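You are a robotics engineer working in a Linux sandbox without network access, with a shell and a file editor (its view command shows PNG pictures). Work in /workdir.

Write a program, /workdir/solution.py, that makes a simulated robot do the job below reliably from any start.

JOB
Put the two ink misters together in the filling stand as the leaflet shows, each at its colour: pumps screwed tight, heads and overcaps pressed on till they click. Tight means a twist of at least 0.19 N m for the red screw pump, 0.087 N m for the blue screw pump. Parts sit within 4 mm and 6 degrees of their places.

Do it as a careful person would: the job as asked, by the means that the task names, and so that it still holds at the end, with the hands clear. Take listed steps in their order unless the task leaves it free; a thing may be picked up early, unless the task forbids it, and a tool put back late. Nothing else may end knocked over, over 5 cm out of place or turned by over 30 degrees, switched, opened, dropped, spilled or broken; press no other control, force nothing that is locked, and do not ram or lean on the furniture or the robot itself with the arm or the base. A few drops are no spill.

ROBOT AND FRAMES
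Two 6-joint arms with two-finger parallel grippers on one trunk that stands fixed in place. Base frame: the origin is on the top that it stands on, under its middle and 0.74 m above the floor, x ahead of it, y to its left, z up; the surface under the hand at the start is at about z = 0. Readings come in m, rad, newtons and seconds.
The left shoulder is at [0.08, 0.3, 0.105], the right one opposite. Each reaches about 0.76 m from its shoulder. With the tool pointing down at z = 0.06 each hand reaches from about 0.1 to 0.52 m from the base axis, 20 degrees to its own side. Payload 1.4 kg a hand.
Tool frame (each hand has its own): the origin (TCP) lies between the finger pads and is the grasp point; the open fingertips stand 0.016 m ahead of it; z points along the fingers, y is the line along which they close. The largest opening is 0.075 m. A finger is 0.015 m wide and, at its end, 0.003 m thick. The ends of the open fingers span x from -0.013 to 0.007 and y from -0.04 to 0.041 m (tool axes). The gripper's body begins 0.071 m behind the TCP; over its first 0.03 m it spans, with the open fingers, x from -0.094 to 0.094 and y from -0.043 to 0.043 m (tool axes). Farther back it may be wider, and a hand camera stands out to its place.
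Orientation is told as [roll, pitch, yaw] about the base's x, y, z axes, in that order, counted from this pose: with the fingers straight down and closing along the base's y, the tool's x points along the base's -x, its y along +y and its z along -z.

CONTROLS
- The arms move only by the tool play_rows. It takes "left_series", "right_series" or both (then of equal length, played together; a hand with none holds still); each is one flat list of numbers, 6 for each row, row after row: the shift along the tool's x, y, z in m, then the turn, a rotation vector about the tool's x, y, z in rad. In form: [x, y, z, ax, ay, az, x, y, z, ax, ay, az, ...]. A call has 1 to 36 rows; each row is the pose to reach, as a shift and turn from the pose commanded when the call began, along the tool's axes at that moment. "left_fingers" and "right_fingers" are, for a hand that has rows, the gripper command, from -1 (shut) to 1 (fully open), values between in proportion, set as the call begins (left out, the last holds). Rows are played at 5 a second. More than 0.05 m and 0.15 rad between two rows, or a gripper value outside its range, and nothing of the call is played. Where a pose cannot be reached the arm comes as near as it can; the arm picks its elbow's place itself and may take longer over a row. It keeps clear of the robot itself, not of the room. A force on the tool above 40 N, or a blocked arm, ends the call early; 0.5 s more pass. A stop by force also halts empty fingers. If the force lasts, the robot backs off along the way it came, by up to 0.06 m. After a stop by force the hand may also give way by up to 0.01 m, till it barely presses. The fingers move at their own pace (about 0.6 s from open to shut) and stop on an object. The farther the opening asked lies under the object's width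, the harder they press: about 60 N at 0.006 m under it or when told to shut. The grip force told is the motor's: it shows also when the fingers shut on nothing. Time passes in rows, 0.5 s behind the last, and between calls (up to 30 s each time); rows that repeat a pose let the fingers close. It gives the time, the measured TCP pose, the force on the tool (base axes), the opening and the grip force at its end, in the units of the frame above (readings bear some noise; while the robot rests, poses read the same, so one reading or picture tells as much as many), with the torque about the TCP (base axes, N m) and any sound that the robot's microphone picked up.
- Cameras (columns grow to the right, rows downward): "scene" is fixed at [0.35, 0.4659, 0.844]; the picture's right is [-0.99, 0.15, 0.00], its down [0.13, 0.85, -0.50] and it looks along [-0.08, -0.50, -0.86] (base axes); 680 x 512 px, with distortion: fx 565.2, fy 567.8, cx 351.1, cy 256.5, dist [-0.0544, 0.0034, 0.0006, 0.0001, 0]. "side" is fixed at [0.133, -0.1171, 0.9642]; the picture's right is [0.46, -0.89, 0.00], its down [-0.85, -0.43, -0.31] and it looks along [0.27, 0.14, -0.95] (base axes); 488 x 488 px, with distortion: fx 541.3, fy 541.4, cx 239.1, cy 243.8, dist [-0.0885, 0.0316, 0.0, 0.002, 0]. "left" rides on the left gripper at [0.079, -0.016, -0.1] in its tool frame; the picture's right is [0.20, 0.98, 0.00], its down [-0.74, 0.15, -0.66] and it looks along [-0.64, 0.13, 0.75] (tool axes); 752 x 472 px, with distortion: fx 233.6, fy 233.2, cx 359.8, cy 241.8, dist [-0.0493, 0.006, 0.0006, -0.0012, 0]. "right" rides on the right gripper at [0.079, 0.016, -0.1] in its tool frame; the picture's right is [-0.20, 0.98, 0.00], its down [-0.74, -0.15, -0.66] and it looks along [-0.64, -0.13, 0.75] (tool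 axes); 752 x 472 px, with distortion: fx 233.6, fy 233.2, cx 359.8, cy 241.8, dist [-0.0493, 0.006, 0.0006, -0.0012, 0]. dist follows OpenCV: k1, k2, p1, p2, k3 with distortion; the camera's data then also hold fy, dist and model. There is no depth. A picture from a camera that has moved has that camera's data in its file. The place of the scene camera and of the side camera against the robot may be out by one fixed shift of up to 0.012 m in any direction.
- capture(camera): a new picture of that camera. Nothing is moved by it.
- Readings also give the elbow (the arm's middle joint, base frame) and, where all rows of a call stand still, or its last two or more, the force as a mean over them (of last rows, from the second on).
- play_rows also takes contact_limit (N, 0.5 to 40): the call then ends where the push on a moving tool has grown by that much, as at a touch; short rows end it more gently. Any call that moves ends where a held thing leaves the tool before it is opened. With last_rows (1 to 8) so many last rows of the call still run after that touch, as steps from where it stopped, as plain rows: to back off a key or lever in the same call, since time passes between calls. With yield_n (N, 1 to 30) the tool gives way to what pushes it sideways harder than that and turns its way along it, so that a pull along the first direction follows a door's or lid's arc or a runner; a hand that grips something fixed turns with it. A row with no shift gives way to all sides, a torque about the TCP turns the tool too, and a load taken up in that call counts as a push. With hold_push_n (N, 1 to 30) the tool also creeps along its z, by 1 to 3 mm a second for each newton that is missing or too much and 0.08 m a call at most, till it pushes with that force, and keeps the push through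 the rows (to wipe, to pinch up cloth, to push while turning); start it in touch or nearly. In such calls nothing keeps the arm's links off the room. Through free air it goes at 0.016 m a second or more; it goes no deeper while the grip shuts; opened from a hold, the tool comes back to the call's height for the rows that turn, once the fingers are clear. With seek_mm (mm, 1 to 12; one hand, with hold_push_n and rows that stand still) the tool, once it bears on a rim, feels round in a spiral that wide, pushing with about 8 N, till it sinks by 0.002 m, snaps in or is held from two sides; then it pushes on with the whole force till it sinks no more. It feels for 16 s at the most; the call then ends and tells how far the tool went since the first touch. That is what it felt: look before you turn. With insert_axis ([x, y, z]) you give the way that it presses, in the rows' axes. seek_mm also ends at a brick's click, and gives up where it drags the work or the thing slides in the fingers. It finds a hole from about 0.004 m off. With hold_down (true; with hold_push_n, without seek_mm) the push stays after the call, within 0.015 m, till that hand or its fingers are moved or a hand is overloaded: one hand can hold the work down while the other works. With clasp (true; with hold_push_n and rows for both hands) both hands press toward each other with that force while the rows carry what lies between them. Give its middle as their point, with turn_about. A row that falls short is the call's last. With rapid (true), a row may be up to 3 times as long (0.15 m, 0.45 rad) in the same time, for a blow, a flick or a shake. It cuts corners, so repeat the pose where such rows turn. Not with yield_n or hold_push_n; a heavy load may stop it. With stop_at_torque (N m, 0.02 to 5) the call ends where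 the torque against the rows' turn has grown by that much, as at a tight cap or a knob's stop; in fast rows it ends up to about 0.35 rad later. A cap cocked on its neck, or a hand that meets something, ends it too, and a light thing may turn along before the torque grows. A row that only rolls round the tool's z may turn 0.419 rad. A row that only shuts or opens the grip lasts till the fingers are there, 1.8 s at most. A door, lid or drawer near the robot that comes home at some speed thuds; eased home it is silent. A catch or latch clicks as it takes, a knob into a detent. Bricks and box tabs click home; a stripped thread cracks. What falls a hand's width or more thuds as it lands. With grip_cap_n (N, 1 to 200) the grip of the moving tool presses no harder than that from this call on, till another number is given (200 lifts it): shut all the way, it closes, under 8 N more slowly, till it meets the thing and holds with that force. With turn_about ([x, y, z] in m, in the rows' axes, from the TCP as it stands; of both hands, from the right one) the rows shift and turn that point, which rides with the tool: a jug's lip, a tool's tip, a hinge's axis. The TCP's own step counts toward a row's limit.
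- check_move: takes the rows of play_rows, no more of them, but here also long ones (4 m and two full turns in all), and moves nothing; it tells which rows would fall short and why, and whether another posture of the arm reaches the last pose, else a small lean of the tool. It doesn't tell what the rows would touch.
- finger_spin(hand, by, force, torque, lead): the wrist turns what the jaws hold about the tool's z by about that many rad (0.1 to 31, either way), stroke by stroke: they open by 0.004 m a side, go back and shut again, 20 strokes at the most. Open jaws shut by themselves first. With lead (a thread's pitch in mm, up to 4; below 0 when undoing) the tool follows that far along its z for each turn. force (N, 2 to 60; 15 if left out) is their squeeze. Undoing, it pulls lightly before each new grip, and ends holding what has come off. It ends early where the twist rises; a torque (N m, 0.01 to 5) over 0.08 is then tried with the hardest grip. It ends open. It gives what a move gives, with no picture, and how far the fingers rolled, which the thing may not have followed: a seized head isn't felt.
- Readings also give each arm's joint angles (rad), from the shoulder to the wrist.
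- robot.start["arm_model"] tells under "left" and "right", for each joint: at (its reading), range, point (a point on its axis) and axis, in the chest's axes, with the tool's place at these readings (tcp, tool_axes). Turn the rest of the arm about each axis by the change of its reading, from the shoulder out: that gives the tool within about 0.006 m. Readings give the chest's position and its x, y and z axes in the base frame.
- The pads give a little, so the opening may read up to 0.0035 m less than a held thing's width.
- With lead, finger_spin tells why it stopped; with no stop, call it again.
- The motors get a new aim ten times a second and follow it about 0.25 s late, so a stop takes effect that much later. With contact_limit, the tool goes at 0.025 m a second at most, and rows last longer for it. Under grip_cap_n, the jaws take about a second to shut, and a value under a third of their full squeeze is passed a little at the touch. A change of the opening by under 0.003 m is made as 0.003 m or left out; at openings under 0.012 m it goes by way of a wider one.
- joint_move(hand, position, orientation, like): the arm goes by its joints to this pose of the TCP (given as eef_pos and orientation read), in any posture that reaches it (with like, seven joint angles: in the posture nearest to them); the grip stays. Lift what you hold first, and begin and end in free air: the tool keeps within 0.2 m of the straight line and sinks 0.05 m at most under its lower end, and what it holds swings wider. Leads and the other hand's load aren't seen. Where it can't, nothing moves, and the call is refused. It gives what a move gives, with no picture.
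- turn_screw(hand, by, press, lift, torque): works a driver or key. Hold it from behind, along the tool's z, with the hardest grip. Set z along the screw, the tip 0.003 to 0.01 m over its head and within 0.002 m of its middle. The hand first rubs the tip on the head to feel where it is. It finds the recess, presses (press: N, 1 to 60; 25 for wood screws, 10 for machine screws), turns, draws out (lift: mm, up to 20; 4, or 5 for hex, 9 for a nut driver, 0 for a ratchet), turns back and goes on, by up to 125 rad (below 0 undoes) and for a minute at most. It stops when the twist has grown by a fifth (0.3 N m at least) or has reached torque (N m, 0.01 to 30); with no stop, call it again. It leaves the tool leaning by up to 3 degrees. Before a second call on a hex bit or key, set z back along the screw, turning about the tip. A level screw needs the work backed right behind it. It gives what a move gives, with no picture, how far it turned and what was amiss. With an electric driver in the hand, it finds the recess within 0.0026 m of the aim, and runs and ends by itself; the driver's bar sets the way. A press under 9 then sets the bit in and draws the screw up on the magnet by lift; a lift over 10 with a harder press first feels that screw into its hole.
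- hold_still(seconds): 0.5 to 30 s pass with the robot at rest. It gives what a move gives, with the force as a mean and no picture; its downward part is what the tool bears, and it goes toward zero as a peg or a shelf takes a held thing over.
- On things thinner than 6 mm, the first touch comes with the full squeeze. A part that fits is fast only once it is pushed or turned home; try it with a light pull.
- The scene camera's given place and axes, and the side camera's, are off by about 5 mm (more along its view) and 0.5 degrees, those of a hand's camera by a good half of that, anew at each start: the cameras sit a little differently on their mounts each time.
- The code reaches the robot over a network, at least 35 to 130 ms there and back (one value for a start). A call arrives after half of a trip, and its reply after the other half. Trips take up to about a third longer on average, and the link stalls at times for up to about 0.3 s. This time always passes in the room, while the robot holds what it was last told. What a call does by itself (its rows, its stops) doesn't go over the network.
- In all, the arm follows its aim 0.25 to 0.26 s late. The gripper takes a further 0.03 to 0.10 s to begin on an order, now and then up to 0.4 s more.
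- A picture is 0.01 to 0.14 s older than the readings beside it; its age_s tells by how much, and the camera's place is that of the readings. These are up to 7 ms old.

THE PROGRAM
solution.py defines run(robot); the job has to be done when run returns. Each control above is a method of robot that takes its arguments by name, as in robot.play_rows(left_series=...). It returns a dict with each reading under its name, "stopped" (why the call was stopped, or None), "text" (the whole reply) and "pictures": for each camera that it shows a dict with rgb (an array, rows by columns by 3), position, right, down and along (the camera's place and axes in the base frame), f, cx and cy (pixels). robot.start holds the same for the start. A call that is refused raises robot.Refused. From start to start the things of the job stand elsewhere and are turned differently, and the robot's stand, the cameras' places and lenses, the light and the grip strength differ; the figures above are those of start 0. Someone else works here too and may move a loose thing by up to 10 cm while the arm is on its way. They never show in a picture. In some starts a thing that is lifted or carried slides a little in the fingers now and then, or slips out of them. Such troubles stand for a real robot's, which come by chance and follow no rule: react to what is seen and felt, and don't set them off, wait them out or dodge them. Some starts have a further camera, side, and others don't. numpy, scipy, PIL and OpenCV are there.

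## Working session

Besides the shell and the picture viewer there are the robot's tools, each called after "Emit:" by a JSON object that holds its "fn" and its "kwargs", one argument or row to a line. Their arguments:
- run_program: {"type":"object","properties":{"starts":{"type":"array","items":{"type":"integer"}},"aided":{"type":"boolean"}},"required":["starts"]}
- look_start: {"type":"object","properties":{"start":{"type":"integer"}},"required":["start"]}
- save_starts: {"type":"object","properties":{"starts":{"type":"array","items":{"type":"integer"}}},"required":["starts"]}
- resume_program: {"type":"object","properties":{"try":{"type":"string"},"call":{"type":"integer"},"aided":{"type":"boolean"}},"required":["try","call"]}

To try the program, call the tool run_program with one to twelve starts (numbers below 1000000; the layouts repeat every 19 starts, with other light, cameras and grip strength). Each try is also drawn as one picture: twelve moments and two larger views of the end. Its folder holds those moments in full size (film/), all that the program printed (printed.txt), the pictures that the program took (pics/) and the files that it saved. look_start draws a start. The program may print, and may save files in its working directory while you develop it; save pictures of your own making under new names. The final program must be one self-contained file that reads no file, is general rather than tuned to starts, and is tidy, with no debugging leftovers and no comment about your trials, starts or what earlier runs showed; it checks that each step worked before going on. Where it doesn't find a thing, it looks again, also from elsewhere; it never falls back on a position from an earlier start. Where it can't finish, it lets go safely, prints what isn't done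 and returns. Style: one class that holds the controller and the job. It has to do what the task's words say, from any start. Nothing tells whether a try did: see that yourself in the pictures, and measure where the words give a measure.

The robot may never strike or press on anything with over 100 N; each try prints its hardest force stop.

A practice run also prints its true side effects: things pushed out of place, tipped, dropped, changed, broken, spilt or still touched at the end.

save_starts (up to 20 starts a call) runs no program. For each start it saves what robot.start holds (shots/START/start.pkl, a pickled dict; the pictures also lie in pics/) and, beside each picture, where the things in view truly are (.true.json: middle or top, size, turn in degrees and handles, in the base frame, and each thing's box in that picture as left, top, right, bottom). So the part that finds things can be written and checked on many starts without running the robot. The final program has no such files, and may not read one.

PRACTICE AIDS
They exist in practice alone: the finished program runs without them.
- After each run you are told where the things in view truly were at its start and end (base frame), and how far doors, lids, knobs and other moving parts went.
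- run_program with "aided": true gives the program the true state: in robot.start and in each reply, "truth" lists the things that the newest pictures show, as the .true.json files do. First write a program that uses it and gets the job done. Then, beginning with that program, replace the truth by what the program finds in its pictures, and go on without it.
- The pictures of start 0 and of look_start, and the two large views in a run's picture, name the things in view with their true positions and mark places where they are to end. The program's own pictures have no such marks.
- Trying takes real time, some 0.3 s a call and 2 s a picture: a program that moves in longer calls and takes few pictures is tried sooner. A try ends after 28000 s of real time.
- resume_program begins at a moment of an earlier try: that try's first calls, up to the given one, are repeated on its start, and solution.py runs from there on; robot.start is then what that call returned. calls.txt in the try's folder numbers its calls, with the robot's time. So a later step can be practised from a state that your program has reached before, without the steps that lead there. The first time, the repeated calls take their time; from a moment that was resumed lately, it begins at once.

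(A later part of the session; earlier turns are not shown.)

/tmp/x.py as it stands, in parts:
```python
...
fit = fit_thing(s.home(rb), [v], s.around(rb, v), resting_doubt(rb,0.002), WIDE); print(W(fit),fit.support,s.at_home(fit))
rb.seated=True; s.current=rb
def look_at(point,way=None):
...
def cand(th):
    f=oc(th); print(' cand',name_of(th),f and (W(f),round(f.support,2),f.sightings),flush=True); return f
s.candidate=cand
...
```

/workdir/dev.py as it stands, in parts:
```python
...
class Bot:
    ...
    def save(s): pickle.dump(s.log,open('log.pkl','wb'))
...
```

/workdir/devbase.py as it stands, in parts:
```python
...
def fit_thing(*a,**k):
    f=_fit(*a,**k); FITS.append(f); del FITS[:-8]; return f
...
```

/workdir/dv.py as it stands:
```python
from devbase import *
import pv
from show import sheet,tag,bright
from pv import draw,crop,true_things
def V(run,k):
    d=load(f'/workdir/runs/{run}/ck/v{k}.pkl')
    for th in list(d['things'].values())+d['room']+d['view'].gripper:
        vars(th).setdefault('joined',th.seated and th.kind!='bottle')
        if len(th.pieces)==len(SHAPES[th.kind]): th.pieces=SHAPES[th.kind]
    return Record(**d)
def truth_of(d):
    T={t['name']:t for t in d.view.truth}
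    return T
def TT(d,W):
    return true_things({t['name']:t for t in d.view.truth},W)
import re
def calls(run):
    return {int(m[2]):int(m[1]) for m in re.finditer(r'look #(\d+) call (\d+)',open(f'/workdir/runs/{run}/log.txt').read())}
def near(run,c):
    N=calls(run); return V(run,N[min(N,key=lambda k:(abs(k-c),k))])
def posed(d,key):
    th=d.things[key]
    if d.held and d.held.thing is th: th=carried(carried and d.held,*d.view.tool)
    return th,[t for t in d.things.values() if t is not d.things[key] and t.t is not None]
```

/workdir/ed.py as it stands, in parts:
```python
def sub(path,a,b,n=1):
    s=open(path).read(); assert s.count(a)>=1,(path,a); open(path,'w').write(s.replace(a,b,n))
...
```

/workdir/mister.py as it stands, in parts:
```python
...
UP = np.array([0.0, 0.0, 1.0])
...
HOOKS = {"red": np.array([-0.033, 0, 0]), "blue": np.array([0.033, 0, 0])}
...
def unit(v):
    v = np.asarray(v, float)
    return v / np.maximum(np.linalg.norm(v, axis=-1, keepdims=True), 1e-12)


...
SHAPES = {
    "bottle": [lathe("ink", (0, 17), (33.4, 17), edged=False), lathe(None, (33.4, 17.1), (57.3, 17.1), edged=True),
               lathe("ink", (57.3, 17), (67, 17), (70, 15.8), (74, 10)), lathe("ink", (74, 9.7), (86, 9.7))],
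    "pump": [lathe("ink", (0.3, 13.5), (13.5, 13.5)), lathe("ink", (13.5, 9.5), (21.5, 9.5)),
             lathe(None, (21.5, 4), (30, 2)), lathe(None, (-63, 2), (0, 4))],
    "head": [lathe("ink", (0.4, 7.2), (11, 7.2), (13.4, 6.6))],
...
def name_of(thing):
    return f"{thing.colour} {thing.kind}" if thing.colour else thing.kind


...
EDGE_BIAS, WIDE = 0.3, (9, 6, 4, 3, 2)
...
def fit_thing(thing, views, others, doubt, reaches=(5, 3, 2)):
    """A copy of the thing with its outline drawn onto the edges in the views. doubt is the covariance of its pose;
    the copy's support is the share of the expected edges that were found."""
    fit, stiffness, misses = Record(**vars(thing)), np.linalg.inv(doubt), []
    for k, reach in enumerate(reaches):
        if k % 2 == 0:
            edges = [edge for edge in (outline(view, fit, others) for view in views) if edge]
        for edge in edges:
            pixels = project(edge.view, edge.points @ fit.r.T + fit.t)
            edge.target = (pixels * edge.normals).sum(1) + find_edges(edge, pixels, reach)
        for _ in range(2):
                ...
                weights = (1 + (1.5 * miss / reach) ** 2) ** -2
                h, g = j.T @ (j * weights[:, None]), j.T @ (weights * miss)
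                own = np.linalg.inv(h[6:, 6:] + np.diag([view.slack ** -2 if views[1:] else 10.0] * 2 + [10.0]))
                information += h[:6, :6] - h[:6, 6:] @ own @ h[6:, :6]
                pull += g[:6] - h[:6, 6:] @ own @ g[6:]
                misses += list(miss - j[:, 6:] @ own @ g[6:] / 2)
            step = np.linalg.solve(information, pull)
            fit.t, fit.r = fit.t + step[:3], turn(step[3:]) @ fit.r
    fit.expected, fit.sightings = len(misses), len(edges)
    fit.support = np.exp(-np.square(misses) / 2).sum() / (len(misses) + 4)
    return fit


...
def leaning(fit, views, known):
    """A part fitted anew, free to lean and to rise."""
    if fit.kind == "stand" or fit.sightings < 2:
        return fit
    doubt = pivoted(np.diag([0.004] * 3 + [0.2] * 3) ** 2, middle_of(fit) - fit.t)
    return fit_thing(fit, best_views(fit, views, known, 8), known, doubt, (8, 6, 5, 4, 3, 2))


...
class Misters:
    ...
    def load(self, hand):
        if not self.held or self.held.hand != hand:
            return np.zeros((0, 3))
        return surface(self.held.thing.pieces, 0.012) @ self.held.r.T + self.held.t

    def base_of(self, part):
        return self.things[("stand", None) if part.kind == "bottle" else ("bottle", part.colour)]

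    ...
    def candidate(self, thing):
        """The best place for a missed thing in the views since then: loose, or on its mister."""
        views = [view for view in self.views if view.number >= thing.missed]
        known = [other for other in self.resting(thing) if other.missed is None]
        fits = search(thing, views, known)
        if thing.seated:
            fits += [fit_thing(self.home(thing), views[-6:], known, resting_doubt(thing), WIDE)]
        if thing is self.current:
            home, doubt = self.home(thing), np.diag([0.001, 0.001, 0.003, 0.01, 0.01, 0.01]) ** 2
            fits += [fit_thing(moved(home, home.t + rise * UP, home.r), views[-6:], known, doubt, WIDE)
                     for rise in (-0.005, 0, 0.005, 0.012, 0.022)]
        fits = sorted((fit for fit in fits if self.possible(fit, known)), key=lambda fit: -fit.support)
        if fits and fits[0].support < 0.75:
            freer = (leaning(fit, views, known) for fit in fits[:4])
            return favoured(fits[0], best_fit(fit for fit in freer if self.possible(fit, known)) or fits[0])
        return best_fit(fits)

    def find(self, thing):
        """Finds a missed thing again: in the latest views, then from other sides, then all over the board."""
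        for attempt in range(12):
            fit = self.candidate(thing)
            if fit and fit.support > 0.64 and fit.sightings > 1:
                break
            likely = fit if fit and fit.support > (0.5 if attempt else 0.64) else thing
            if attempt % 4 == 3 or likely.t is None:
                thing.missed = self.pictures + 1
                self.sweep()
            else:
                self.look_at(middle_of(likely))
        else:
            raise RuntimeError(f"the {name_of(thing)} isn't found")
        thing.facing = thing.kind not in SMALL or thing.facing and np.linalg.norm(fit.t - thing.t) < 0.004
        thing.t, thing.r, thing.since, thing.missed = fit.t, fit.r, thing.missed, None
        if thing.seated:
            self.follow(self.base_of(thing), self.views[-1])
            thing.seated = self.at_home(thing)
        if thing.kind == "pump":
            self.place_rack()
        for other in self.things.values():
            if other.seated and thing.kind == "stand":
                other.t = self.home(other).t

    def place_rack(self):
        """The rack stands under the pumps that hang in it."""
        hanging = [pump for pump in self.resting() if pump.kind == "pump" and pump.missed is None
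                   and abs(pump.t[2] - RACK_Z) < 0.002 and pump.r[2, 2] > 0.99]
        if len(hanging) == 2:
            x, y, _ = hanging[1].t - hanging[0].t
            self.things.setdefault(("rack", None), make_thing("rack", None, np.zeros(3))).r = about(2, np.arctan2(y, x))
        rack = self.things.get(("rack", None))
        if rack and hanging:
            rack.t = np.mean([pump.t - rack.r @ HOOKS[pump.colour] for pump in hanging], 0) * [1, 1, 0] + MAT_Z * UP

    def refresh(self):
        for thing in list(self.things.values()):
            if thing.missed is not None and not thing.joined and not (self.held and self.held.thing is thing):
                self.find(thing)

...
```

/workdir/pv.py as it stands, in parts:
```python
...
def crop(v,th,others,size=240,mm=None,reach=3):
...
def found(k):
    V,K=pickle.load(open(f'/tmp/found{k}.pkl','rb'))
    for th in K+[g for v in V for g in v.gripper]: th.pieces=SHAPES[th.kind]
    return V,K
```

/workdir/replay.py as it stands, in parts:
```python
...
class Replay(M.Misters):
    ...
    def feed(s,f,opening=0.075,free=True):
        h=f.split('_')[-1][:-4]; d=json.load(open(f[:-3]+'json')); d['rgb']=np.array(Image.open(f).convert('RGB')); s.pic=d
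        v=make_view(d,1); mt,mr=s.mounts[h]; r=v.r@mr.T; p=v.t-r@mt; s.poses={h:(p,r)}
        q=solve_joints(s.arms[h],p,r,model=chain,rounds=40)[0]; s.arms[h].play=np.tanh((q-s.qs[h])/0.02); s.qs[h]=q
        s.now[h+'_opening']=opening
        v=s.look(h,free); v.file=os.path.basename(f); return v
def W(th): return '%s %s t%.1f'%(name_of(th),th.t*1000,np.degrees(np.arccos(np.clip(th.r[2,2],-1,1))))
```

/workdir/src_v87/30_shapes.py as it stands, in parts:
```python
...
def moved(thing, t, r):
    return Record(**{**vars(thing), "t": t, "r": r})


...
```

```bash
cd /workdir && grep -n "sightings" -r src devbase.py *.py | grep -v "^mister\|^cand_\|^good_\|^solution" ; cat > /tmp/e.py <<'E'
from ed import *
sub(E,'''    fit.expected, fit.sightings = len(misses), len(edges)
''','''    sights = [unit(edge.view.t - fit.t) for edge in edges]
    fit.expected, fit.crossed = len(misses), any(a @ b < 0.98 for a, b in product(sights, sights))
''')
sub(E,'''    the copy's support is the share of the expected edges that were found."""''','''    the copy's support is the share of the expected edges that were found, and crossed tells whether the lines of sight
    cross, so that its distance is known."""''')
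sub(E,'''fit.kind == "stand" or fit.sightings < 2:''','''fit.kind == "stand" or not fit.crossed:''')
sub(C,'''fit.support > 0.64 and fit.sightings > 1:''','''fit.support > 0.64 and fit.crossed:''')
sub(C,'''        if thing is self.current:
            home, doubt = self.home(thing), np.diag([0.001, 0.001, 0.003, 0.01, 0.01, 0.01]) ** 2
            fits += [fit_thing(moved(home, home.t + rise * UP, home.r), views[-6:], known, doubt, WIDE)
''','''        if thing is self.current or thing.tried:
            t, r = self.home(thing).t, self.base_of(thing).r
            doubt = np.diag([0.001, 0.001, 0.003, 0.01, 0.01, 0.01]) ** 2
            fits += [fit_thing(moved(thing, t + rise * r[:, 2], r), views[-6:], known, doubt, WIDE)
''')
sub(C,'''            x, y, _ = hanging[1].t - hanging[0].t
''','''            x, y, _ = hanging[1].t - hanging[0].t
            if abs(np.hypot(x, y) - np.linalg.norm(HOOKS["blue"] - HOOKS["red"])) > 0.008:
                return
''')
E
sh py /tmp/e.py; sh build.sh; cat build.sh; sed -i 's/f.sightings/f.crossed/' /tmp/x.py; sed -i "s/^rb.seated=True; s.current=rb/rb.seated=True; s.current=rb; T[('pump','red')].tried.append(0)/" /tmp/x.py; sh py /tmp/x.py | head -24; grep -n "def make_thing" -A14 src/30_shapes.py
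```

```text
src/40_seeing.py:101:    fit.expected, fit.sightings = len(misses), len(edges)
src/40_seeing.py:189:    if fit.kind == "stand" or fit.sightings < 2:
src/50_control.py:365:            if fit and fit.support > 0.64 and fit.sightings > 1:
cd /workdir; cat src/*.py > mister.py
450_right.png 0.5 []
455_right.png 0.5 []
457_right.png 0.5 []
459_right.png 0.5 []
462_right.png 0.5 ['red pump']
467_right.png 0.5 ['red pump']
470_right.png 0.5 ['red pump']
476_right.png 0.5 ['red pump']
red bottle [236.3  -33.66  12.  ] t0.0 0.5154697226585534 True
 cand red pump ('red pump [463.51 -53.18  82.  ] t0.0', np.float64(0.64), False)
   look_at [463.51 -53.18  94.2 ] 479_right.png 0.5 [447. -58. 188.] ['red pump']
 cand red pump ('red pump [478.75 -55.76  77.14] t6.8', np.float64(0.44), True)
   look_at [214.85 -61.05 113.04] 481_right.png 2.0 [455. -61. 162.] ['red pump']
 cand red pump ('red pump [237.23 -36.48  93.18] t0.3', np.float64(0.21), False)
   look_at [214.85 -61.05 113.04] 484_left.png 0.5 [447. -40. 155.] ['red pump']
 cand red pump ('red pump [237.54 -36.63  93.05] t0.2', np.float64(0.29), False)
   sweep 486_left.png 518_right.png ['red pump']
 cand red pump ('red pump [235.7  -37.56  96.12] t0.5', np.float64(0.76), True)
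refreshed /workdir/runs/087_start71/pics/520_right.png
rack [ 380.4  -199.72    8.  ] t0.0 90.23834654667706
refreshed /workdir/runs/087_start71/pics/520_right.png
rack [ 380.4  -199.72    8.  ] t0.0 90.23834654667706
stand [246.99  10.29   7.99] t0.0 False None
red bottle [237.51 -34.42  12.  ] t0.0 True None
51:def make_thing(kind, colour=None, t=None, r=np.eye(3)):
52-    """missed is the number of the view from which on its place is unknown; facing tells that its ends are told apart;
53-    joined, that it is counted as a piece of its bottle; tried lists the grips and pushes that didn't do."""
54-    return Record(kind=kind, colour=colour, pieces=SHAPES[kind], t=t, r=r, missed=1 if t is None else None, since=0,
55-                  facing=kind not in SMALL, clicked=False, seated=False, joined=False, tried=[], put_off=0)
56-
57-
58-def moved(thing, t, r):
59-    return Record(**{**vars(thing), "t": t, "r": r})
60-
61-
62-def plumb(thing):
63-    return thing.r[2, 2] > 0.996
64-
65-
```

```bash
cd /workdir && cat > /tmp/y.py <<'E'
from replay import *
s=Replay('087_start71',71)
vars(s).update(pickle.load(open('/tmp/r71b.pkl','rb')))
for th in s.things.values(): th.pieces=SHAPES[th.kind]
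T=s.things
T[('cap','blue')].missed=None
F={os.path.basename(f)[:3]:f for f in s.files}
queue=[F[k] for k in sorted(F) if int(k)>190]
def nxt():
    f=queue.pop(0); return s.feed(f,0.046 if 'right' in f else 0.05)
def look_at(point,way=None):
    v=nxt(); print('   look_at',point*1000,v.file,v.slack,[name_of(t) for t in T.values() if t.missed],flush=True); return v
def sweep():
    vs=[nxt() for _ in range(16)]; print('   sweep',vs[0].file,vs[-1].file,[name_of(t) for t in T.values() if t.missed],flush=True)
s.look_at=look_at; s.sweep=sweep
oc=s.candidate
def cand(th):
    f=oc(th); print(' cand',name_of(th),f and (W(f),round(f.support,2),f.crossed),flush=True); return f
s.candidate=cand
s.current=T[('pump','red')]
for i in range(6):
    if int(os.path.basename(queue[0])[:3])>447: break
    try:
        s.refresh(); print('refreshed',queue[0]); break
    except RuntimeError as e: print('ERR',e)
E
time sh py /tmp/y.py
```

```text
 cand red bottle ('red bottle [220.86 -55.54  38.  ] t0.0', np.float64(0.53), False)
   look_at [237.95 -34.59  75.67] 192_right.png 2.0 ['red bottle']
 cand red bottle ('red bottle [235.89 -39.76  21.05] t13.3', np.float64(0.59), True)
   look_at [224.95 -49.54  83.  ] 196_left.png 0.5 ['red bottle', 'red pump']
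 cand red bottle ('red bottle [222.66 -44.38  11.54] t4.0', np.float64(0.24), True)
   look_at [237.95 -34.59  75.67] 198_left.png 0.5 ['red bottle', 'red pump']
 cand red bottle ('red bottle [257.1  -45.42  11.43] t19.1', np.float64(0.17), True)
   sweep 200_left.png 233_right.png ['red bottle', 'red pump']
 cand red bottle ('red bottle [239.55 -34.05  24.19] t19.7', np.float64(0.7), True)
 cand red pump ('red pump [218.23 -58.05 100.9 ] t20.0', np.float64(0.7), True)
refreshed /workdir/runs/087_start71/pics/236_right.png
real	0m7.744s
user	0m7.751s
sys	0m0.251s
```

```bash
cd /workdir && diff cand_v87.py mister.py; awk 'length>120' mister.py | wc -l; python3 -m pyflakes mister.py 2>/dev/null; cp mister.py cand_v94.py; rm -rf src_v94; cp -r src src_v94; cp mister.py solution.py; md5sum solution.py
```

```text
622c622,623
<     the copy's support is the share of the expected edges that were found."""
---
>     the copy's support is the share of the expected edges that were found, and crossed tells whether the lines of sight
>     cross, so that its distance is known."""
646c647,648
<     fit.expected, fit.sightings = len(misses), len(edges)
---
>     sights = [unit(edge.view.t - fit.t) for edge in edges]
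>     fit.expected, fit.crossed = len(misses), any(a @ b < 0.98 for a, b in product(sights, sights))
734c736
<     if fit.kind == "stand" or fit.sightings < 2:
---
>     if fit.kind == "stand" or not fit.crossed:
1272,1274c1274,1277
<         if thing is self.current:
<             home, doubt = self.home(thing), np.diag([0.001, 0.001, 0.003, 0.01, 0.01, 0.01]) ** 2
<             fits += [fit_thing(moved(home, home.t + rise * UP, home.r), views[-6:], known, doubt, WIDE)
---
>         if thing is self.current or thing.tried:
>             t, r = self.home(thing).t, self.base_of(thing).r
>             doubt = np.diag([0.001, 0.001, 0.003, 0.01, 0.01, 0.01]) ** 2
>             fits += [fit_thing(moved(thing, t + rise * r[:, 2], r), views[-6:], known, doubt, WIDE)
1286c1289
<             if fit and fit.support > 0.64 and fit.sightings > 1:
---
>             if fit and fit.support > 0.64 and fit.crossed:
1312a1316,1317
>             if abs(np.hypot(x, y) - np.linalg.norm(HOOKS["blue"] - HOOKS["red"])) > 0.008:
>                 return
0
4e3f14feb5faf434c4dd7229d679387c  solution.py
```

Emit:
{"fn": "run_program", "kwargs": {
  "starts": [76,77,78,79,80,81,82,83,84,85]
}}

```text
start 76: the program ran to its end; ended at 1536 s after 565 calls; force stops 0; side effects: none; picture: runs/094_start76/film.png
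truly, at the start (base frame, m): filling stand middle [0.315, 0.053, 0.023], turned -2.0 degrees; red spray bottle middle [0.323, -0.105, 0.051], turned 79.0 degrees; blue spray bottle middle [0.385, 0.134, 0.051], turned -104.0 degrees; red screw pump middle [0.425, -0.173, 0.066], turned -90.0 degrees; red spray head middle [0.349, -0.038, 0.015], turned -115.0 degrees; red overcap middle [0.366, 0.292, 0.021], turned -88.0 degrees; blue screw pump middle [0.425, -0.107, 0.066], turned -90.0 degrees; blue spray head middle [0.287, 0.266, 0.015], turned 109.0 degrees; blue overcap middle [0.473, -0.001, 0.021], turned 166.0 degrees; pump rack middle [0.425, -0.14, 0.045], turned -90.0 degrees; mister project board middle [0.355, 0.1, 0.004], turned -90.0 degrees; mister leaflet middle [0.629, 0.09, 0.133], turned -91.0 degrees; folded teal t-shirt middle [0.326, -0.704, 0.01], turned -91.0 degrees; folded teal t-shirt middle [0.321, -0.709, 0.03], turned -89.0 degrees
truly, at the end (base frame, m): filling stand middle [0.315, 0.053, 0.023], turned -3.0 degrees; red spray bottle middle [0.272, 0.062, 0.055], turned -68.0 degrees; blue spray bottle middle [0.36, 0.059, 0.055], turned 70.0 degrees; red screw pump middle [0.272, 0.062, 0.072], turned 132.0 degrees; red spray head middle [0.272, 0.062, 0.121], turned -148.0 degrees; red overcap middle [0.272, 0.062, 0.12], turned 170.0 degrees; blue screw pump middle [0.36, 0.059, 0.072], turned 119.0 degrees; blue spray head middle [0.36, 0.059, 0.121], turned 31.0 degrees; blue overcap middle [0.36, 0.059, 0.12], turned -84.0 degrees; pump rack middle [0.426, -0.14, 0.045], turned -90.0 degrees; mister project board middle [0.355, 0.1, 0.004], turned -90.0 degrees; folded teal t-shirt middle [0.321, -0.709, 0.03],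 turned -89.0 degrees; folded teal t-shirt middle [0.326, -0.704, 0.01], turned -91.0 degrees
Both misters are put together.

start 77: the program ran to its end; ended at 1529 s after 586 calls; force stops 0; side effects: none; picture: runs/094_start77/film.png
truly, at the start (base frame, m): filling stand middle [0.327, 0.037, 0.023], turned 106.0 degrees; red spray bottle middle [0.474, -0.098, 0.051], turned 9.0 degrees; blue spray bottle middle [0.459, 0.044, 0.051], turned -99.0 degrees; red screw pump middle [0.425, -0.223, 0.066], turned -90.0 degrees; red spray head middle [0.305, -0.118, 0.015], turned -69.0 degrees; red overcap middle [0.366, 0.247, 0.021], turned 118.0 degrees; blue screw pump middle [0.425, -0.157, 0.066], turned -90.0 degrees; blue spray head middle [0.38, 0.203, 0.015], turned 24.0 degrees; blue overcap middle [0.456, -0.041, 0.021], turned 136.0 degrees; pump rack middle [0.425, -0.19, 0.045], turned -90.0 degrees; mister project board middle [0.355, 0.05, 0.004], turned -90.0 degrees; mister leaflet middle [0.625, 0.05, 0.133], turned -90.0 degrees
truly, at the end (base frame, m): filling stand middle [0.327, 0.037, 0.023], turned 106.0 degrees; red spray bottle middle [0.331, -0.009, 0.055], turned 166.0 degrees; blue spray bottle middle [0.308, 0.078, 0.055], turned 84.0 degrees; red screw pump middle [0.331, -0.009, 0.072], turned 85.0 degrees; red spray head middle [0.331, -0.009, 0.121], turned -117.0 degrees; red overcap middle [0.331, -0.009, 0.12], turned -160.0 degrees; blue screw pump middle [0.308, 0.078, 0.072], turned 133.0 degrees; blue spray head middle [0.308, 0.078, 0.121], turned -12.0 degrees; blue overcap middle [0.308, 0.078, 0.12], turned -158.0 degrees; pump rack middle [0.425, -0.19, 0.045], turned -90.0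 degrees; mister project board middle [0.355, 0.05, 0.004], turned -90.0 degrees; folded teal t-shirt middle [0.321, -0.759, 0.03], turned -89.0 degrees; folded teal t-shirt middle [0.326, -0.754, 0.01], turned -91.0 degrees
Both misters are put together.

start 78: the program ran to its end; ended at 1257 s after 489 calls; force stops 0; side effects: none; picture: runs/094_start78/film.png
truly, at the start (base frame, m): filling stand middle [0.291, 0.074, 0.023], turned 150.0 degrees; red spray bottle middle [0.455, 0.09, 0.051], turned -100.0 degrees; blue spray bottle middle [0.35, 0.264, 0.051], turned 82.0 degrees; red screw pump middle [0.425, -0.173, 0.066], turned -90.0 degrees; red spray head middle [0.282, -0.033, 0.015], turned -62.0 degrees; red overcap middle [0.367, 0.323, 0.021], turned 123.0 degrees; blue screw pump middle [0.425, -0.107, 0.066], turned -90.0 degrees; blue spray head middle [0.289, 0.206, 0.015], turned 41.0 degrees; blue overcap middle [0.455, 0.02, 0.024], turned -90.0 degrees; pump rack middle [0.425, -0.14, 0.045], turned -90.0 degrees; mister project board middle [0.355, 0.1, 0.004], turned -90.0 degrees; mister leaflet middle [0.625, 0.1, 0.133], turned -90.0 degrees; folded teal t-shirt middle [0.326, -0.704, 0.01], turned -91.0 degrees; folded teal t-shirt middle [0.321, -0.709, 0.03], turned -89.0 degrees
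truly, at the end (base frame, m): filling stand middle [0.291, 0.074, 0.023], turned 150.0 degrees; red spray bottle middle [0.326, 0.044, 0.055], turned 71.0 degrees; blue spray bottle middle [0.249, 0.09, 0.055], turned -136.0 degrees; red screw pump middle [0.326, 0.044, 0.072], turned 131.0 degrees; red spray head middle [0.326, 0.044, 0.121], turned -60.0 degrees; red overcap middle [0.326, 0.044, 0.12], turned 83.0 degrees; blue screw pump middle [0.249, 0.09, 0.072], turned 128.0 degrees; blue spray head middle [0.249, 0.09, 0.121], turned 59.0 degrees; blue overcap middle [0.249, 0.09, 0.12], turned -100.0 degrees; pump rack middle [0.425, -0.14, 0.045], turned -90.0 degrees; mister project board middle [0.355, 0.1, 0.004], turned -90.0 degrees; folded teal t-shirt middle [0.321, -0.709, 0.03], turned -89.0 degrees; folded teal t-shirt middle [0.326, -0.704, 0.01], turned -91.0 degrees; mister leaflet middle [0.625, 0.1, 0.133], turned -90.0 degrees
Both misters are put together.

start 79: the program ran to its end; ended at 1316 s after 496 calls; force stops 0; side effects: none; picture: runs/094_start79/film.png
truly, at the start (base frame, m): filling stand middle [0.295, -0.027, 0.023], turned 88.0 degrees; red spray bottle middle [0.452, 0.161, 0.051], turned -93.0 degrees; blue spray bottle middle [0.393, 0.195, 0.051], turned 165.0 degrees; red screw pump middle [0.425, -0.273, 0.066], turned -90.0 degrees; red spray head middle [0.294, -0.166, 0.015], turned -176.0 degrees; red overcap middle [0.335, 0.2, 0.024], turned -90.0 degrees; blue screw pump middle [0.425, -0.207, 0.066], turned -90.0 degrees; blue spray head middle [0.33, 0.112, 0.015], turned -114.0 degrees; blue overcap middle [0.397, -0.045, 0.021], turned 1.0 degrees; pump rack middle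 [0.425, -0.24, 0.045], turned -90.0 degrees; mister project board middle [0.355, 0.0, 0.004], turned -90.0 degrees; mister leaflet middle [0.625, 0.0, 0.133], turned -90.0 degrees
truly, at the end (base frame, m): filling stand middle [0.295, -0.027, 0.023], turned 88.0 degrees; red spray bottle middle [0.285, -0.071, 0.055], turned 48.0 degrees; blue spray bottle middle [0.288, 0.018, 0.055], turned -45.0 degrees; red screw pump middle [0.285, -0.071, 0.072], turned 132.0 degrees; red spray head middle [0.285, -0.071, 0.121], turned 153.0 degrees; red overcap middle [0.285, -0.071, 0.12], turned -70.0 degrees; blue screw pump middle [0.288, 0.018, 0.072], turned 131.0 degrees; blue spray head middle [0.288, 0.018, 0.121], turned -155.0 degrees; blue overcap middle [0.288, 0.018, 0.12], turned -173.0 degrees; pump rack middle [0.425, -0.24, 0.045], turned -90.0 degrees; mister project board middle [0.355, 0.0, 0.004], turned -90.0 degrees
Both misters are put together.

start 80: the program ran to its end; ended at 1298 s after 501 calls; force stops 0; side effects: none; picture: runs/094_start80/film.png
truly, at the start (base frame, m): filling stand middle [0.275, 0.1, 0.023], turned -90.0 degrees; red spray bottle middle [0.401, 0.299, 0.051], turned -66.0 degrees; blue spray bottle middle [0.333, 0.106, 0.051], turned 1.0 degrees; red screw pump middle [0.375, -0.173, 0.066], turned -90.0 degrees; red spray head middle [0.258, -0.068, 0.015], turned 2.0 degrees; red overcap middle [0.331, 0.306, 0.021], turned -93.0 degrees; blue screw pump middle [0.375, -0.107, 0.066], turned -90.0 degrees; blue spray head middle [0.283, 0.248, 0.015], turned -70.0 degrees; blue overcap middle [0.367, 0.0, 0.021], turned -53.0 degrees; pump rack middle [0.375, -0.14, 0.045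], turned -90.0 degrees; mister project board middle [0.305, 0.1, 0.004], turned -90.0 degrees; mister leaflet middle [0.575, 0.1, 0.133], turned -90.0 degrees; folded teal t-shirt middle [0.276, -0.704, 0.01], turned -91.0 degrees; folded teal t-shirt middle [0.271, -0.709, 0.03], turned -89.0 degrees
truly, at the end (base frame, m): filling stand middle [0.275, 0.1, 0.023], turned -90.0 degrees; red spray bottle middle [0.284, 0.144, 0.055], turned 107.0 degrees; blue spray bottle middle [0.284, 0.055, 0.055], turned 168.0 degrees; red screw pump middle [0.284, 0.144, 0.072], turned 134.0 degrees; red spray head middle [0.284, 0.144, 0.121], turned 34.0 degrees; red overcap middle [0.284, 0.144, 0.12], turned 111.0 degrees; blue screw pump middle [0.284, 0.055, 0.072], turned 121.0 degrees; blue spray head middle [0.284, 0.055, 0.121], turned -100.0 degrees; blue overcap middle [0.284, 0.055, 0.12], turned -100.0 degrees; pump rack middle [0.375, -0.14, 0.045], turned -90.0 degrees; mister project board middle [0.305, 0.1, 0.004], turned -90.0 degrees; folded teal t-shirt middle [0.271, -0.709, 0.03], turned -89.0 degrees; folded teal t-shirt middle [0.276, -0.704, 0.01], turned -91.0 degrees; mister leaflet middle [0.575, 0.1, 0.133], turned -90.0 degrees
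Both misters are put together.

start 81: the program ran to its end; ended at 1377 s after 497 calls; force stops 0; side effects: none; picture: runs/094_start81/film.png
truly, at the start (base frame, m): filling stand middle [0.327, 0.043, 0.023], turned 150.0 degrees; red spray bottle middle [0.308, 0.205, 0.051], turned -89.0 degrees; blue spray bottle middle [0.446, 0.169, 0.051], turned -132.0 degrees; red screw pump middle [0.41, -0.266, 0.066], turned -85.0 degrees; red spray head middle [0.374, -0.13, 0.015], turned -52.0 degrees; red overcap middle [0.355, 0.173, 0.021], turned -1.0 degrees; blue screw pump middle [0.413, -0.197, 0.066], turned -90.0 degrees; blue spray head middle [0.28, 0.157, 0.015], turned 14.0 degrees; blue overcap middle [0.405, -0.09, 0.021], turned 176.0 degrees; pump rack middle [0.413, -0.23, 0.045], turned -90.0 degrees; mister project board middle [0.343, 0.01, 0.004], turned -90.0 degrees; mister leaflet middle [0.628, 0.012, 0.133], turned -91.0 degrees
truly, at the end (base frame, m): filling stand middle [0.327, 0.043, 0.023], turned 150.0 degrees; red spray bottle middle [0.362, 0.012, 0.055], turned 119.0 degrees; blue spray bottle middle [0.284, 0.059, 0.055], turned 17.0 degrees; red screw pump middle [0.362, 0.012, 0.072], turned -172.0 degrees; red spray head middle [0.362, 0.012, 0.121], turned -51.0 degrees; red overcap middle [0.355, 0.173, 0.021], turned -1.0 degrees; blue screw pump middle [0.284, 0.059, 0.072], turned 132.0 degrees; blue spray head middle [0.187, 0.159, 0.015], turned 40.0 degrees; blue overcap middle [0.405, -0.09, 0.021], turned 176.0 degrees; pump rack middle [0.413, -0.23, 0.045], turned -90.0 degrees; mister project board middle [0.343, 0.01, 0.004], turned -90.0 degrees
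Stopped, since there is no room to put the blue head down. Not done: blue head, red cap, blue cap.

start 82: the program ran to its end; ended at 2370 s after 788 calls; force stops 0; side effects: none; picture: runs/094_start82/film.png
truly, at the start (base frame, m): filling stand middle [0.325, 0.0, 0.023], turned -90.0 degrees; red spray bottle middle [0.46, 0.023, 0.051], turned -136.0 degrees; blue spray bottle middle [0.399, 0.195, 0.051], turned -1.0 degrees; red screw pump middle [0.425, -0.273, 0.066], turned -90.0 degrees; red spray head middle [0.301, -0.163, 0.015], turned -24.0 degrees; red overcap middle [0.319, 0.176, 0.021], turned -30.0 degrees; blue screw pump middle [0.425, -0.207, 0.066], turned -90.0 degrees; blue spray head middle [0.338, 0.115, 0.015], turned 17.0 degrees; blue overcap middle [0.389, -0.054, 0.021], turned 5.0 degrees; pump rack middle [0.425, -0.24, 0.045], turned -90.0 degrees; mister project board middle [0.355, 0.0, 0.004], turned -90.0 degrees; mister leaflet middle [0.629, 0.02, 0.133], turned -89.0 degrees
truly, at the end (base frame, m): filling stand middle [0.325, 0.0, 0.023], turned -90.0 degrees; red spray bottle middle [0.334, 0.045, 0.055], turned -54.0 degrees; blue spray bottle middle [0.333, -0.044, 0.055], turned 179.0 degrees; red screw pump middle [0.334, 0.045, 0.072], turned 11.0 degrees; red overcap middle [0.334, 0.045, 0.12], turned 99.0 degrees; blue screw pump middle [0.333, -0.044, 0.072], turned 121.0 degrees; blue spray head middle [0.333, -0.044, 0.121], turned -23.0 degrees; blue overcap middle [0.333, -0.044, 0.12], turned -84.0 degrees; pump rack middle [0.425, -0.24, 0.045], turned -90.0 degrees; mister project board middle [0.355, 0.0, 0.004], turned -90.0 degrees
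Both misters are put together.

start 83: the program ran to its end; ended at 1240 s after 466 calls; force stops 0; side effects: none; picture: runs/094_start83/film.png
truly, at the start (base frame, m): filling stand middle [0.282, 0.013, 0.023], turned 76.0 degrees; red spray bottle middle [0.383, 0.049, 0.051], turned 1.0 degrees; blue spray bottle middle [0.381, -0.02, 0.051], turned -155.0 degrees; red screw pump middle [0.425, -0.273, 0.066], turned -90.0 degrees; red spray head middle [0.281, -0.13, 0.015], turned -114.0 degrees; red overcap middle [0.285, 0.179, 0.021], turned -167.0 degrees; blue screw pump middle [0.425, -0.207, 0.066], turned -90.0 degrees; blue spray head middle [0.325, 0.13, 0.015], turned -90.0 degrees; blue overcap middle [0.481, -0.041, 0.021], turned 166.0 degrees; pump rack middle [0.425, -0.24, 0.045], turned -90.0 degrees; mister project board middle [0.355, 0.0, 0.004], turned -90.0 degrees; mister leaflet middle [0.625, 0.0, 0.133], turned -90.0 degrees
truly, at the end (base frame, m): filling stand middle [0.282, 0.013, 0.023], turned 75.0 degrees; red spray bottle middle [0.263, -0.029, 0.055], turned -156.0 degrees; blue spray bottle middle [0.286, 0.059, 0.055], turned 34.0 degrees; red screw pump middle [0.263, -0.029, 0.072], turned 144.0 degrees; red spray head middle [0.263, -0.029, 0.121], turned -64.0 degrees; red overcap middle [0.263, -0.029, 0.12], turned -74.0 degrees; blue screw pump middle [0.286, 0.059, 0.072], turned 138.0 degrees; blue overcap middle [0.286, 0.059, 0.12], turned -170.0 degrees; pump rack middle [0.425, -0.24, 0.045], turned -90.0 degrees; mister project board middle [0.355, 0.0, 0.004], turned -90.0 degrees
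Both misters are put together.

start 84: the program ran to its end; ended at 1427 s after 528 calls; force stops 0; side effects: none; picture: runs/094_start84/film.png
truly, at the start (base frame, m): filling stand middle [0.378, 0.035, 0.023], turned 136.0 degrees; red spray bottle middle [0.27, -0.188, 0.051], turned 120.0 degrees; blue spray bottle middle [0.389, 0.215, 0.051], turned -108.0 degrees; red screw pump middle [0.412, -0.262, 0.066], turned -91.0 degrees; red spray head middle [0.317, -0.119, 0.015], turned -94.0 degrees; red overcap middle [0.326, 0.211, 0.024], turned -90.0 degrees; blue screw pump middle [0.414, -0.196, 0.066], turned -90.0 degrees; blue spray head middle [0.355, 0.156, 0.015], turned -60.0 degrees; blue overcap middle [0.463, -0.085, 0.02], turned 86.0 degrees; pump rack middle [0.414, -0.229, 0.045], turned -90.0 degrees; mister project board middle [0.345, 0.011, 0.004], turned -90.0 degrees; mister leaflet middle [0.625, 0.0, 0.133], turned -90.0 degrees
truly, at the end (base frame, m): filling stand middle [0.378, 0.035, 0.023], turned 135.0 degrees; red spray bottle middle [0.403, -0.003, 0.055], turned 161.0 degrees; blue spray bottle middle [0.34, 0.062, 0.055], turned 42.0 degrees; red screw pump middle [0.403, -0.003, 0.072], turned -2.0 degrees; red spray head middle [0.403, -0.003, 0.121], turned -155.0 degrees; red overcap middle [0.403, -0.003, 0.12], turned -62.0 degrees; blue screw pump middle [0.34, 0.062, 0.072], turned 123.0 degrees; blue spray head middle [0.34, 0.062, 0.121], turned -117.0 degrees; blue overcap middle [0.34, 0.062, 0.12], turned -167.0 degrees; pump rack middle [0.414, -0.229, 0.045], turned -90.0 degrees; mister project board middle [0.345, 0.011, 0.004], turned -90.0 degrees
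Both misters are put together.

start 85: the program ran to its end; ended at 2059 s after 780 calls; force stops 0; side effects: none; picture: runs/094_start85/film.png
truly, at the start (base frame, m): filling stand middle [0.313, 0.097, 0.023], turned -91.0 degrees; red spray bottle middle [0.391, 0.104, 0.051], turned 129.0 degrees; blue spray bottle middle [0.307, 0.303, 0.051], turned -154.0 degrees; red screw pump middle [0.407, -0.179, 0.066], turned -91.0 degrees; red spray head middle [0.363, -0.009, 0.015], turned 111.0 degrees; red overcap middle [0.37, 0.279, 0.021], turned 38.0 degrees; blue screw pump middle [0.408, -0.113, 0.066], turned -91.0 degrees; blue spray head middle [0.378, 0.162, 0.015], turned 37.0 degrees; blue overcap middle [0.439, 0.02, 0.021], turned 102.0 degrees; pump rack middle [0.408, -0.146, 0.045], turned -91.0 degrees; mister project board middle [0.343, 0.096, 0.004], turned -91.0 degrees; mister leaflet middle [0.625, 0.1, 0.133], turned -90.0 degrees; folded teal t-shirt middle [0.326, -0.704, 0.01], turned -91.0 degrees; folded teal t-shirt middle [0.321, -0.709, 0.03], turned -89.0 degrees
truly, at the end (base frame, m): filling stand middle [0.314, 0.096, 0.023], turned -92.0 degrees; red spray bottle middle [0.325, 0.142, 0.055], turned -48.0 degrees; blue spray bottle middle [0.321, 0.05, 0.055], turned -12.0 degrees; red screw pump middle [0.325, 0.142, 0.072], turned 32.0 degrees; red overcap middle [0.325, 0.142, 0.12], turned 178.0 degrees; blue screw pump middle [0.321, 0.05, 0.072], turned 116.0 degrees; blue overcap middle [0.321, 0.05, 0.12], turned -173.0 degrees; pump rack middle [0.408, -0.146, 0.045], turned -91.0 degrees; mister project board middle [0.343, 0.096, 0.004], turned -91.0 degrees; folded teal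 t-shirt middle [0.321, -0.709, 0.03], turned -89.0 degrees; folded teal t-shirt middle [0.326, -0.704, 0.01], turned -91.0 degrees; mister leaflet middle [0.625, 0.1, 0.133], turned -90.0 degrees
Both misters are put together.
```

```bash
cd /workdir; md5sum solution.py; ls runs/094_start81/pics/*.png | xargs -n1 basename | tr '\n' ' ' | sed 's/.png//g'; echo; grep -n joint_move runs/094_start*/calls.txt | grep -v ":3:\|:5:"; tail -75 runs/094_start81/calls.txt | awk '{print $1,$2,$4}' | tr '\n' ';'
```

```text
4e3f14feb5faf434c4dd7229d679387c  solution.py
000_left 000_right 000_scene 000_side 008_left 011_left 013_left 016_left 018_left 021_left 023_left 026_left 029_right 032_right 034_right 037_right 039_right 042_right 044_right 046_right 052_left 057_left 059_left 062_left 066_left 073_left 077_left 080_left 082_left 088_left 093_left 095_left 102_left 106_left 108_left 111_left 113_left 115_left 117_left 119_left 123_left 129_left 132_left 134_left 140_left 145_right 151_right 154_right 156_right 159_right 164_right 166_right 167_right 174_right 179_right 183_right 186_right 190_right 193_right 198_left 208_left 218_left 228_left 239_left 250_left 264_left 277_left 282_right 287_right 289_right 291_right 293_right 296_right 302_right 304_right 305_right 309_right 314_right 317_right 321_left 332_left 341_left 350_left 360_left 374_left 387_left 391_left 397_left 399_left 401_left 403_left 406_left 411_left 415_left 417_left 423_left 426_left 430_left 432_left 434_left 436_left 440_left 444_left 448_left 450_left 452_left 454_left 457_left 459_left 461_left 463_left 466_left 468_left 470_left 472_left 477_left 479_left 481_left 483_left 485_left 487_left 489_left 491_left 493_left 497_left 501_left 504_left 506_left 508_left 510_left 512_left 514_left 516_left 518_left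 521_left 523_left 525_left 530_left 532_left 534_left 538_left 540_left 542_left 546_left 548_left 
runs/094_start80/calls.txt:57:57 114.8 s joint_move
runs/094_start82/calls.txt:434:434 1219.8 s joint_move
runs/094_start82/calls.txt:463:463 1292.9 s joint_move
423 1149.6 play_rows;424 1149.7 capture;425 1153.8 play_rows;426 1153.9 capture;427 1160.2 play_rows;428 1160.3 capture;429 1166.7 play_rows;430 1166.8 capture;431 1170.1 play_rows;432 1170.2 capture;433 1174.0 play_rows;434 1174.1 capture;435 1180.5 play_rows;436 1180.6 capture;437 1184.0 play_rows;438 1184.0 capture;439 1187.9 play_rows;440 1189.8 play_rows;441 1191.3 play_rows;442 1191.4 capture;443 1193.3 play_rows;444 1199.6 play_rows;445 1205.8 play_rows;446 1205.9 capture;447 1209.2 play_rows;448 1209.3 capture;449 1213.2 play_rows;450 1213.3 capture;451 1219.7 play_rows;452 1219.8 capture;453 1223.2 play_rows;454 1223.2 capture;455 1226.9 play_rows;456 1227.0 capture;457 1233.4 play_rows;458 1233.5 capture;459 1236.8 play_rows;460 1236.9 capture;461 1241.2 play_rows;462 1241.3 capture;463 1242.9 play_rows;464 1249.1 play_rows;465 1249.2 capture;466 1252.4 play_rows;467 1252.5 capture;468 1256.2 play_rows;469 1256.3 capture;470 1262.7 play_rows;471 1269.0 play_rows;472 1275.2 play_rows;473 1275.3 capture;474 1278.7 play_rows;475 1278.8 capture;476 1282.7 play_rows;477 1282.8 capture;478 1289.1 play_rows;479 1295.3 play_rows;480 1301.5 play_rows;481 1301.6 capture;482 1304.8 play_rows;483 1304.9 capture;484 1308.7 play_rows;485 1308.8 capture;486 1315.1 play_rows;487 1321.3 play_rows;488 1327.5 play_rows;489 1327.6 capture;490 1330.7 play_rows;491 1330.8 capture;492 1334.7 play_rows;493 1336.3 play_rows;494 1368.5 play_rows;495 1371.4 play_rows;496 1373.2 play_rows;497 1376.7 play_rows;
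```

View /workdir/runs/094_start81/film.png

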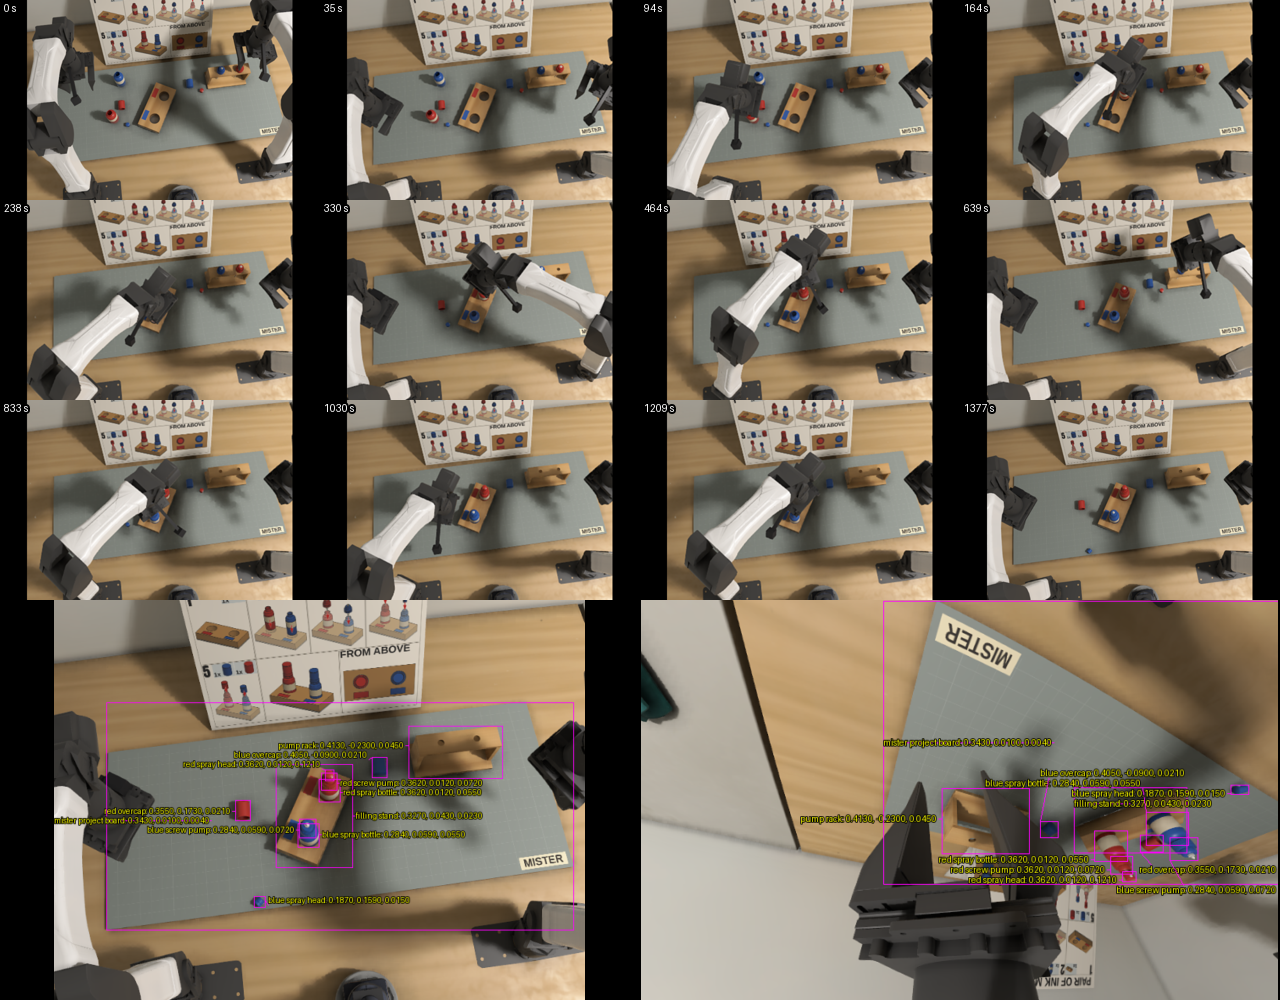

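```bash
cd /workdir && cat ps.py | head -30; cat > /tmp/x.py <<'E'
import sys,glob
from PIL import Image,ImageDraw
run=sys.argv[1]; ks=sys.argv[2:]
tiles=[]
for k in ks:
    f=glob.glob(f'/workdir/runs/{run}/pics/{int(k):03d}_*.png')[0]
    im=Image.open(f).convert('RGB').crop((280,130,440,270)).resize((400,350),Image.LANCZOS)
    im=im.point(lambda v:min(255,int(255*(v/255)**0.7)))
    ImageDraw.Draw(im).text((3,3),k,fill='yellow'); tiles.append(im)
W=5; H=(len(tiles)+W-1)//W
s=Image.new('RGB',(W*400,H*350))
for i,t in enumerate(tiles): s.paste(t,(i%W*400,i//W*350))
s.save('/workdir/view/a.png')
E
cp /tmp/x.py pz.py; python3 pz.py 094_start81 434 436 440 444 448 450 452 454 457 461 466 470 472 477 479 489 501 518 525 548
```

```text
from PIL import Image, ImageDraw
import sys,os
def sheet(run,ks,out='view/a.png',cols=3,w=600):
    ims=[]
    for k in ks:
        for h in ('left','right'):
            f=f'runs/{run}/pics/{k:03d}_{h}.png'
            if os.path.exists(f):
                im=Image.open(f).convert('RGB'); im=im.resize((w,int(w*im.height/im.width)))
                ImageDraw.Draw(im).text((5,5),f'{k} {h}',fill=(255,255,0)); ims.append(im)
    H=ims[0].height; rows=-(-len(ims)//cols)
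    S=Image.new('RGB',(w*cols,H*rows))
    for i,im in enumerate(ims): S.paste(im,((i%cols)*w,(i//cols)*H))
    S.save(out)
if __name__=='__main__':
    sheet(sys.argv[1],[int(a) for a in sys.argv[2:]])
```

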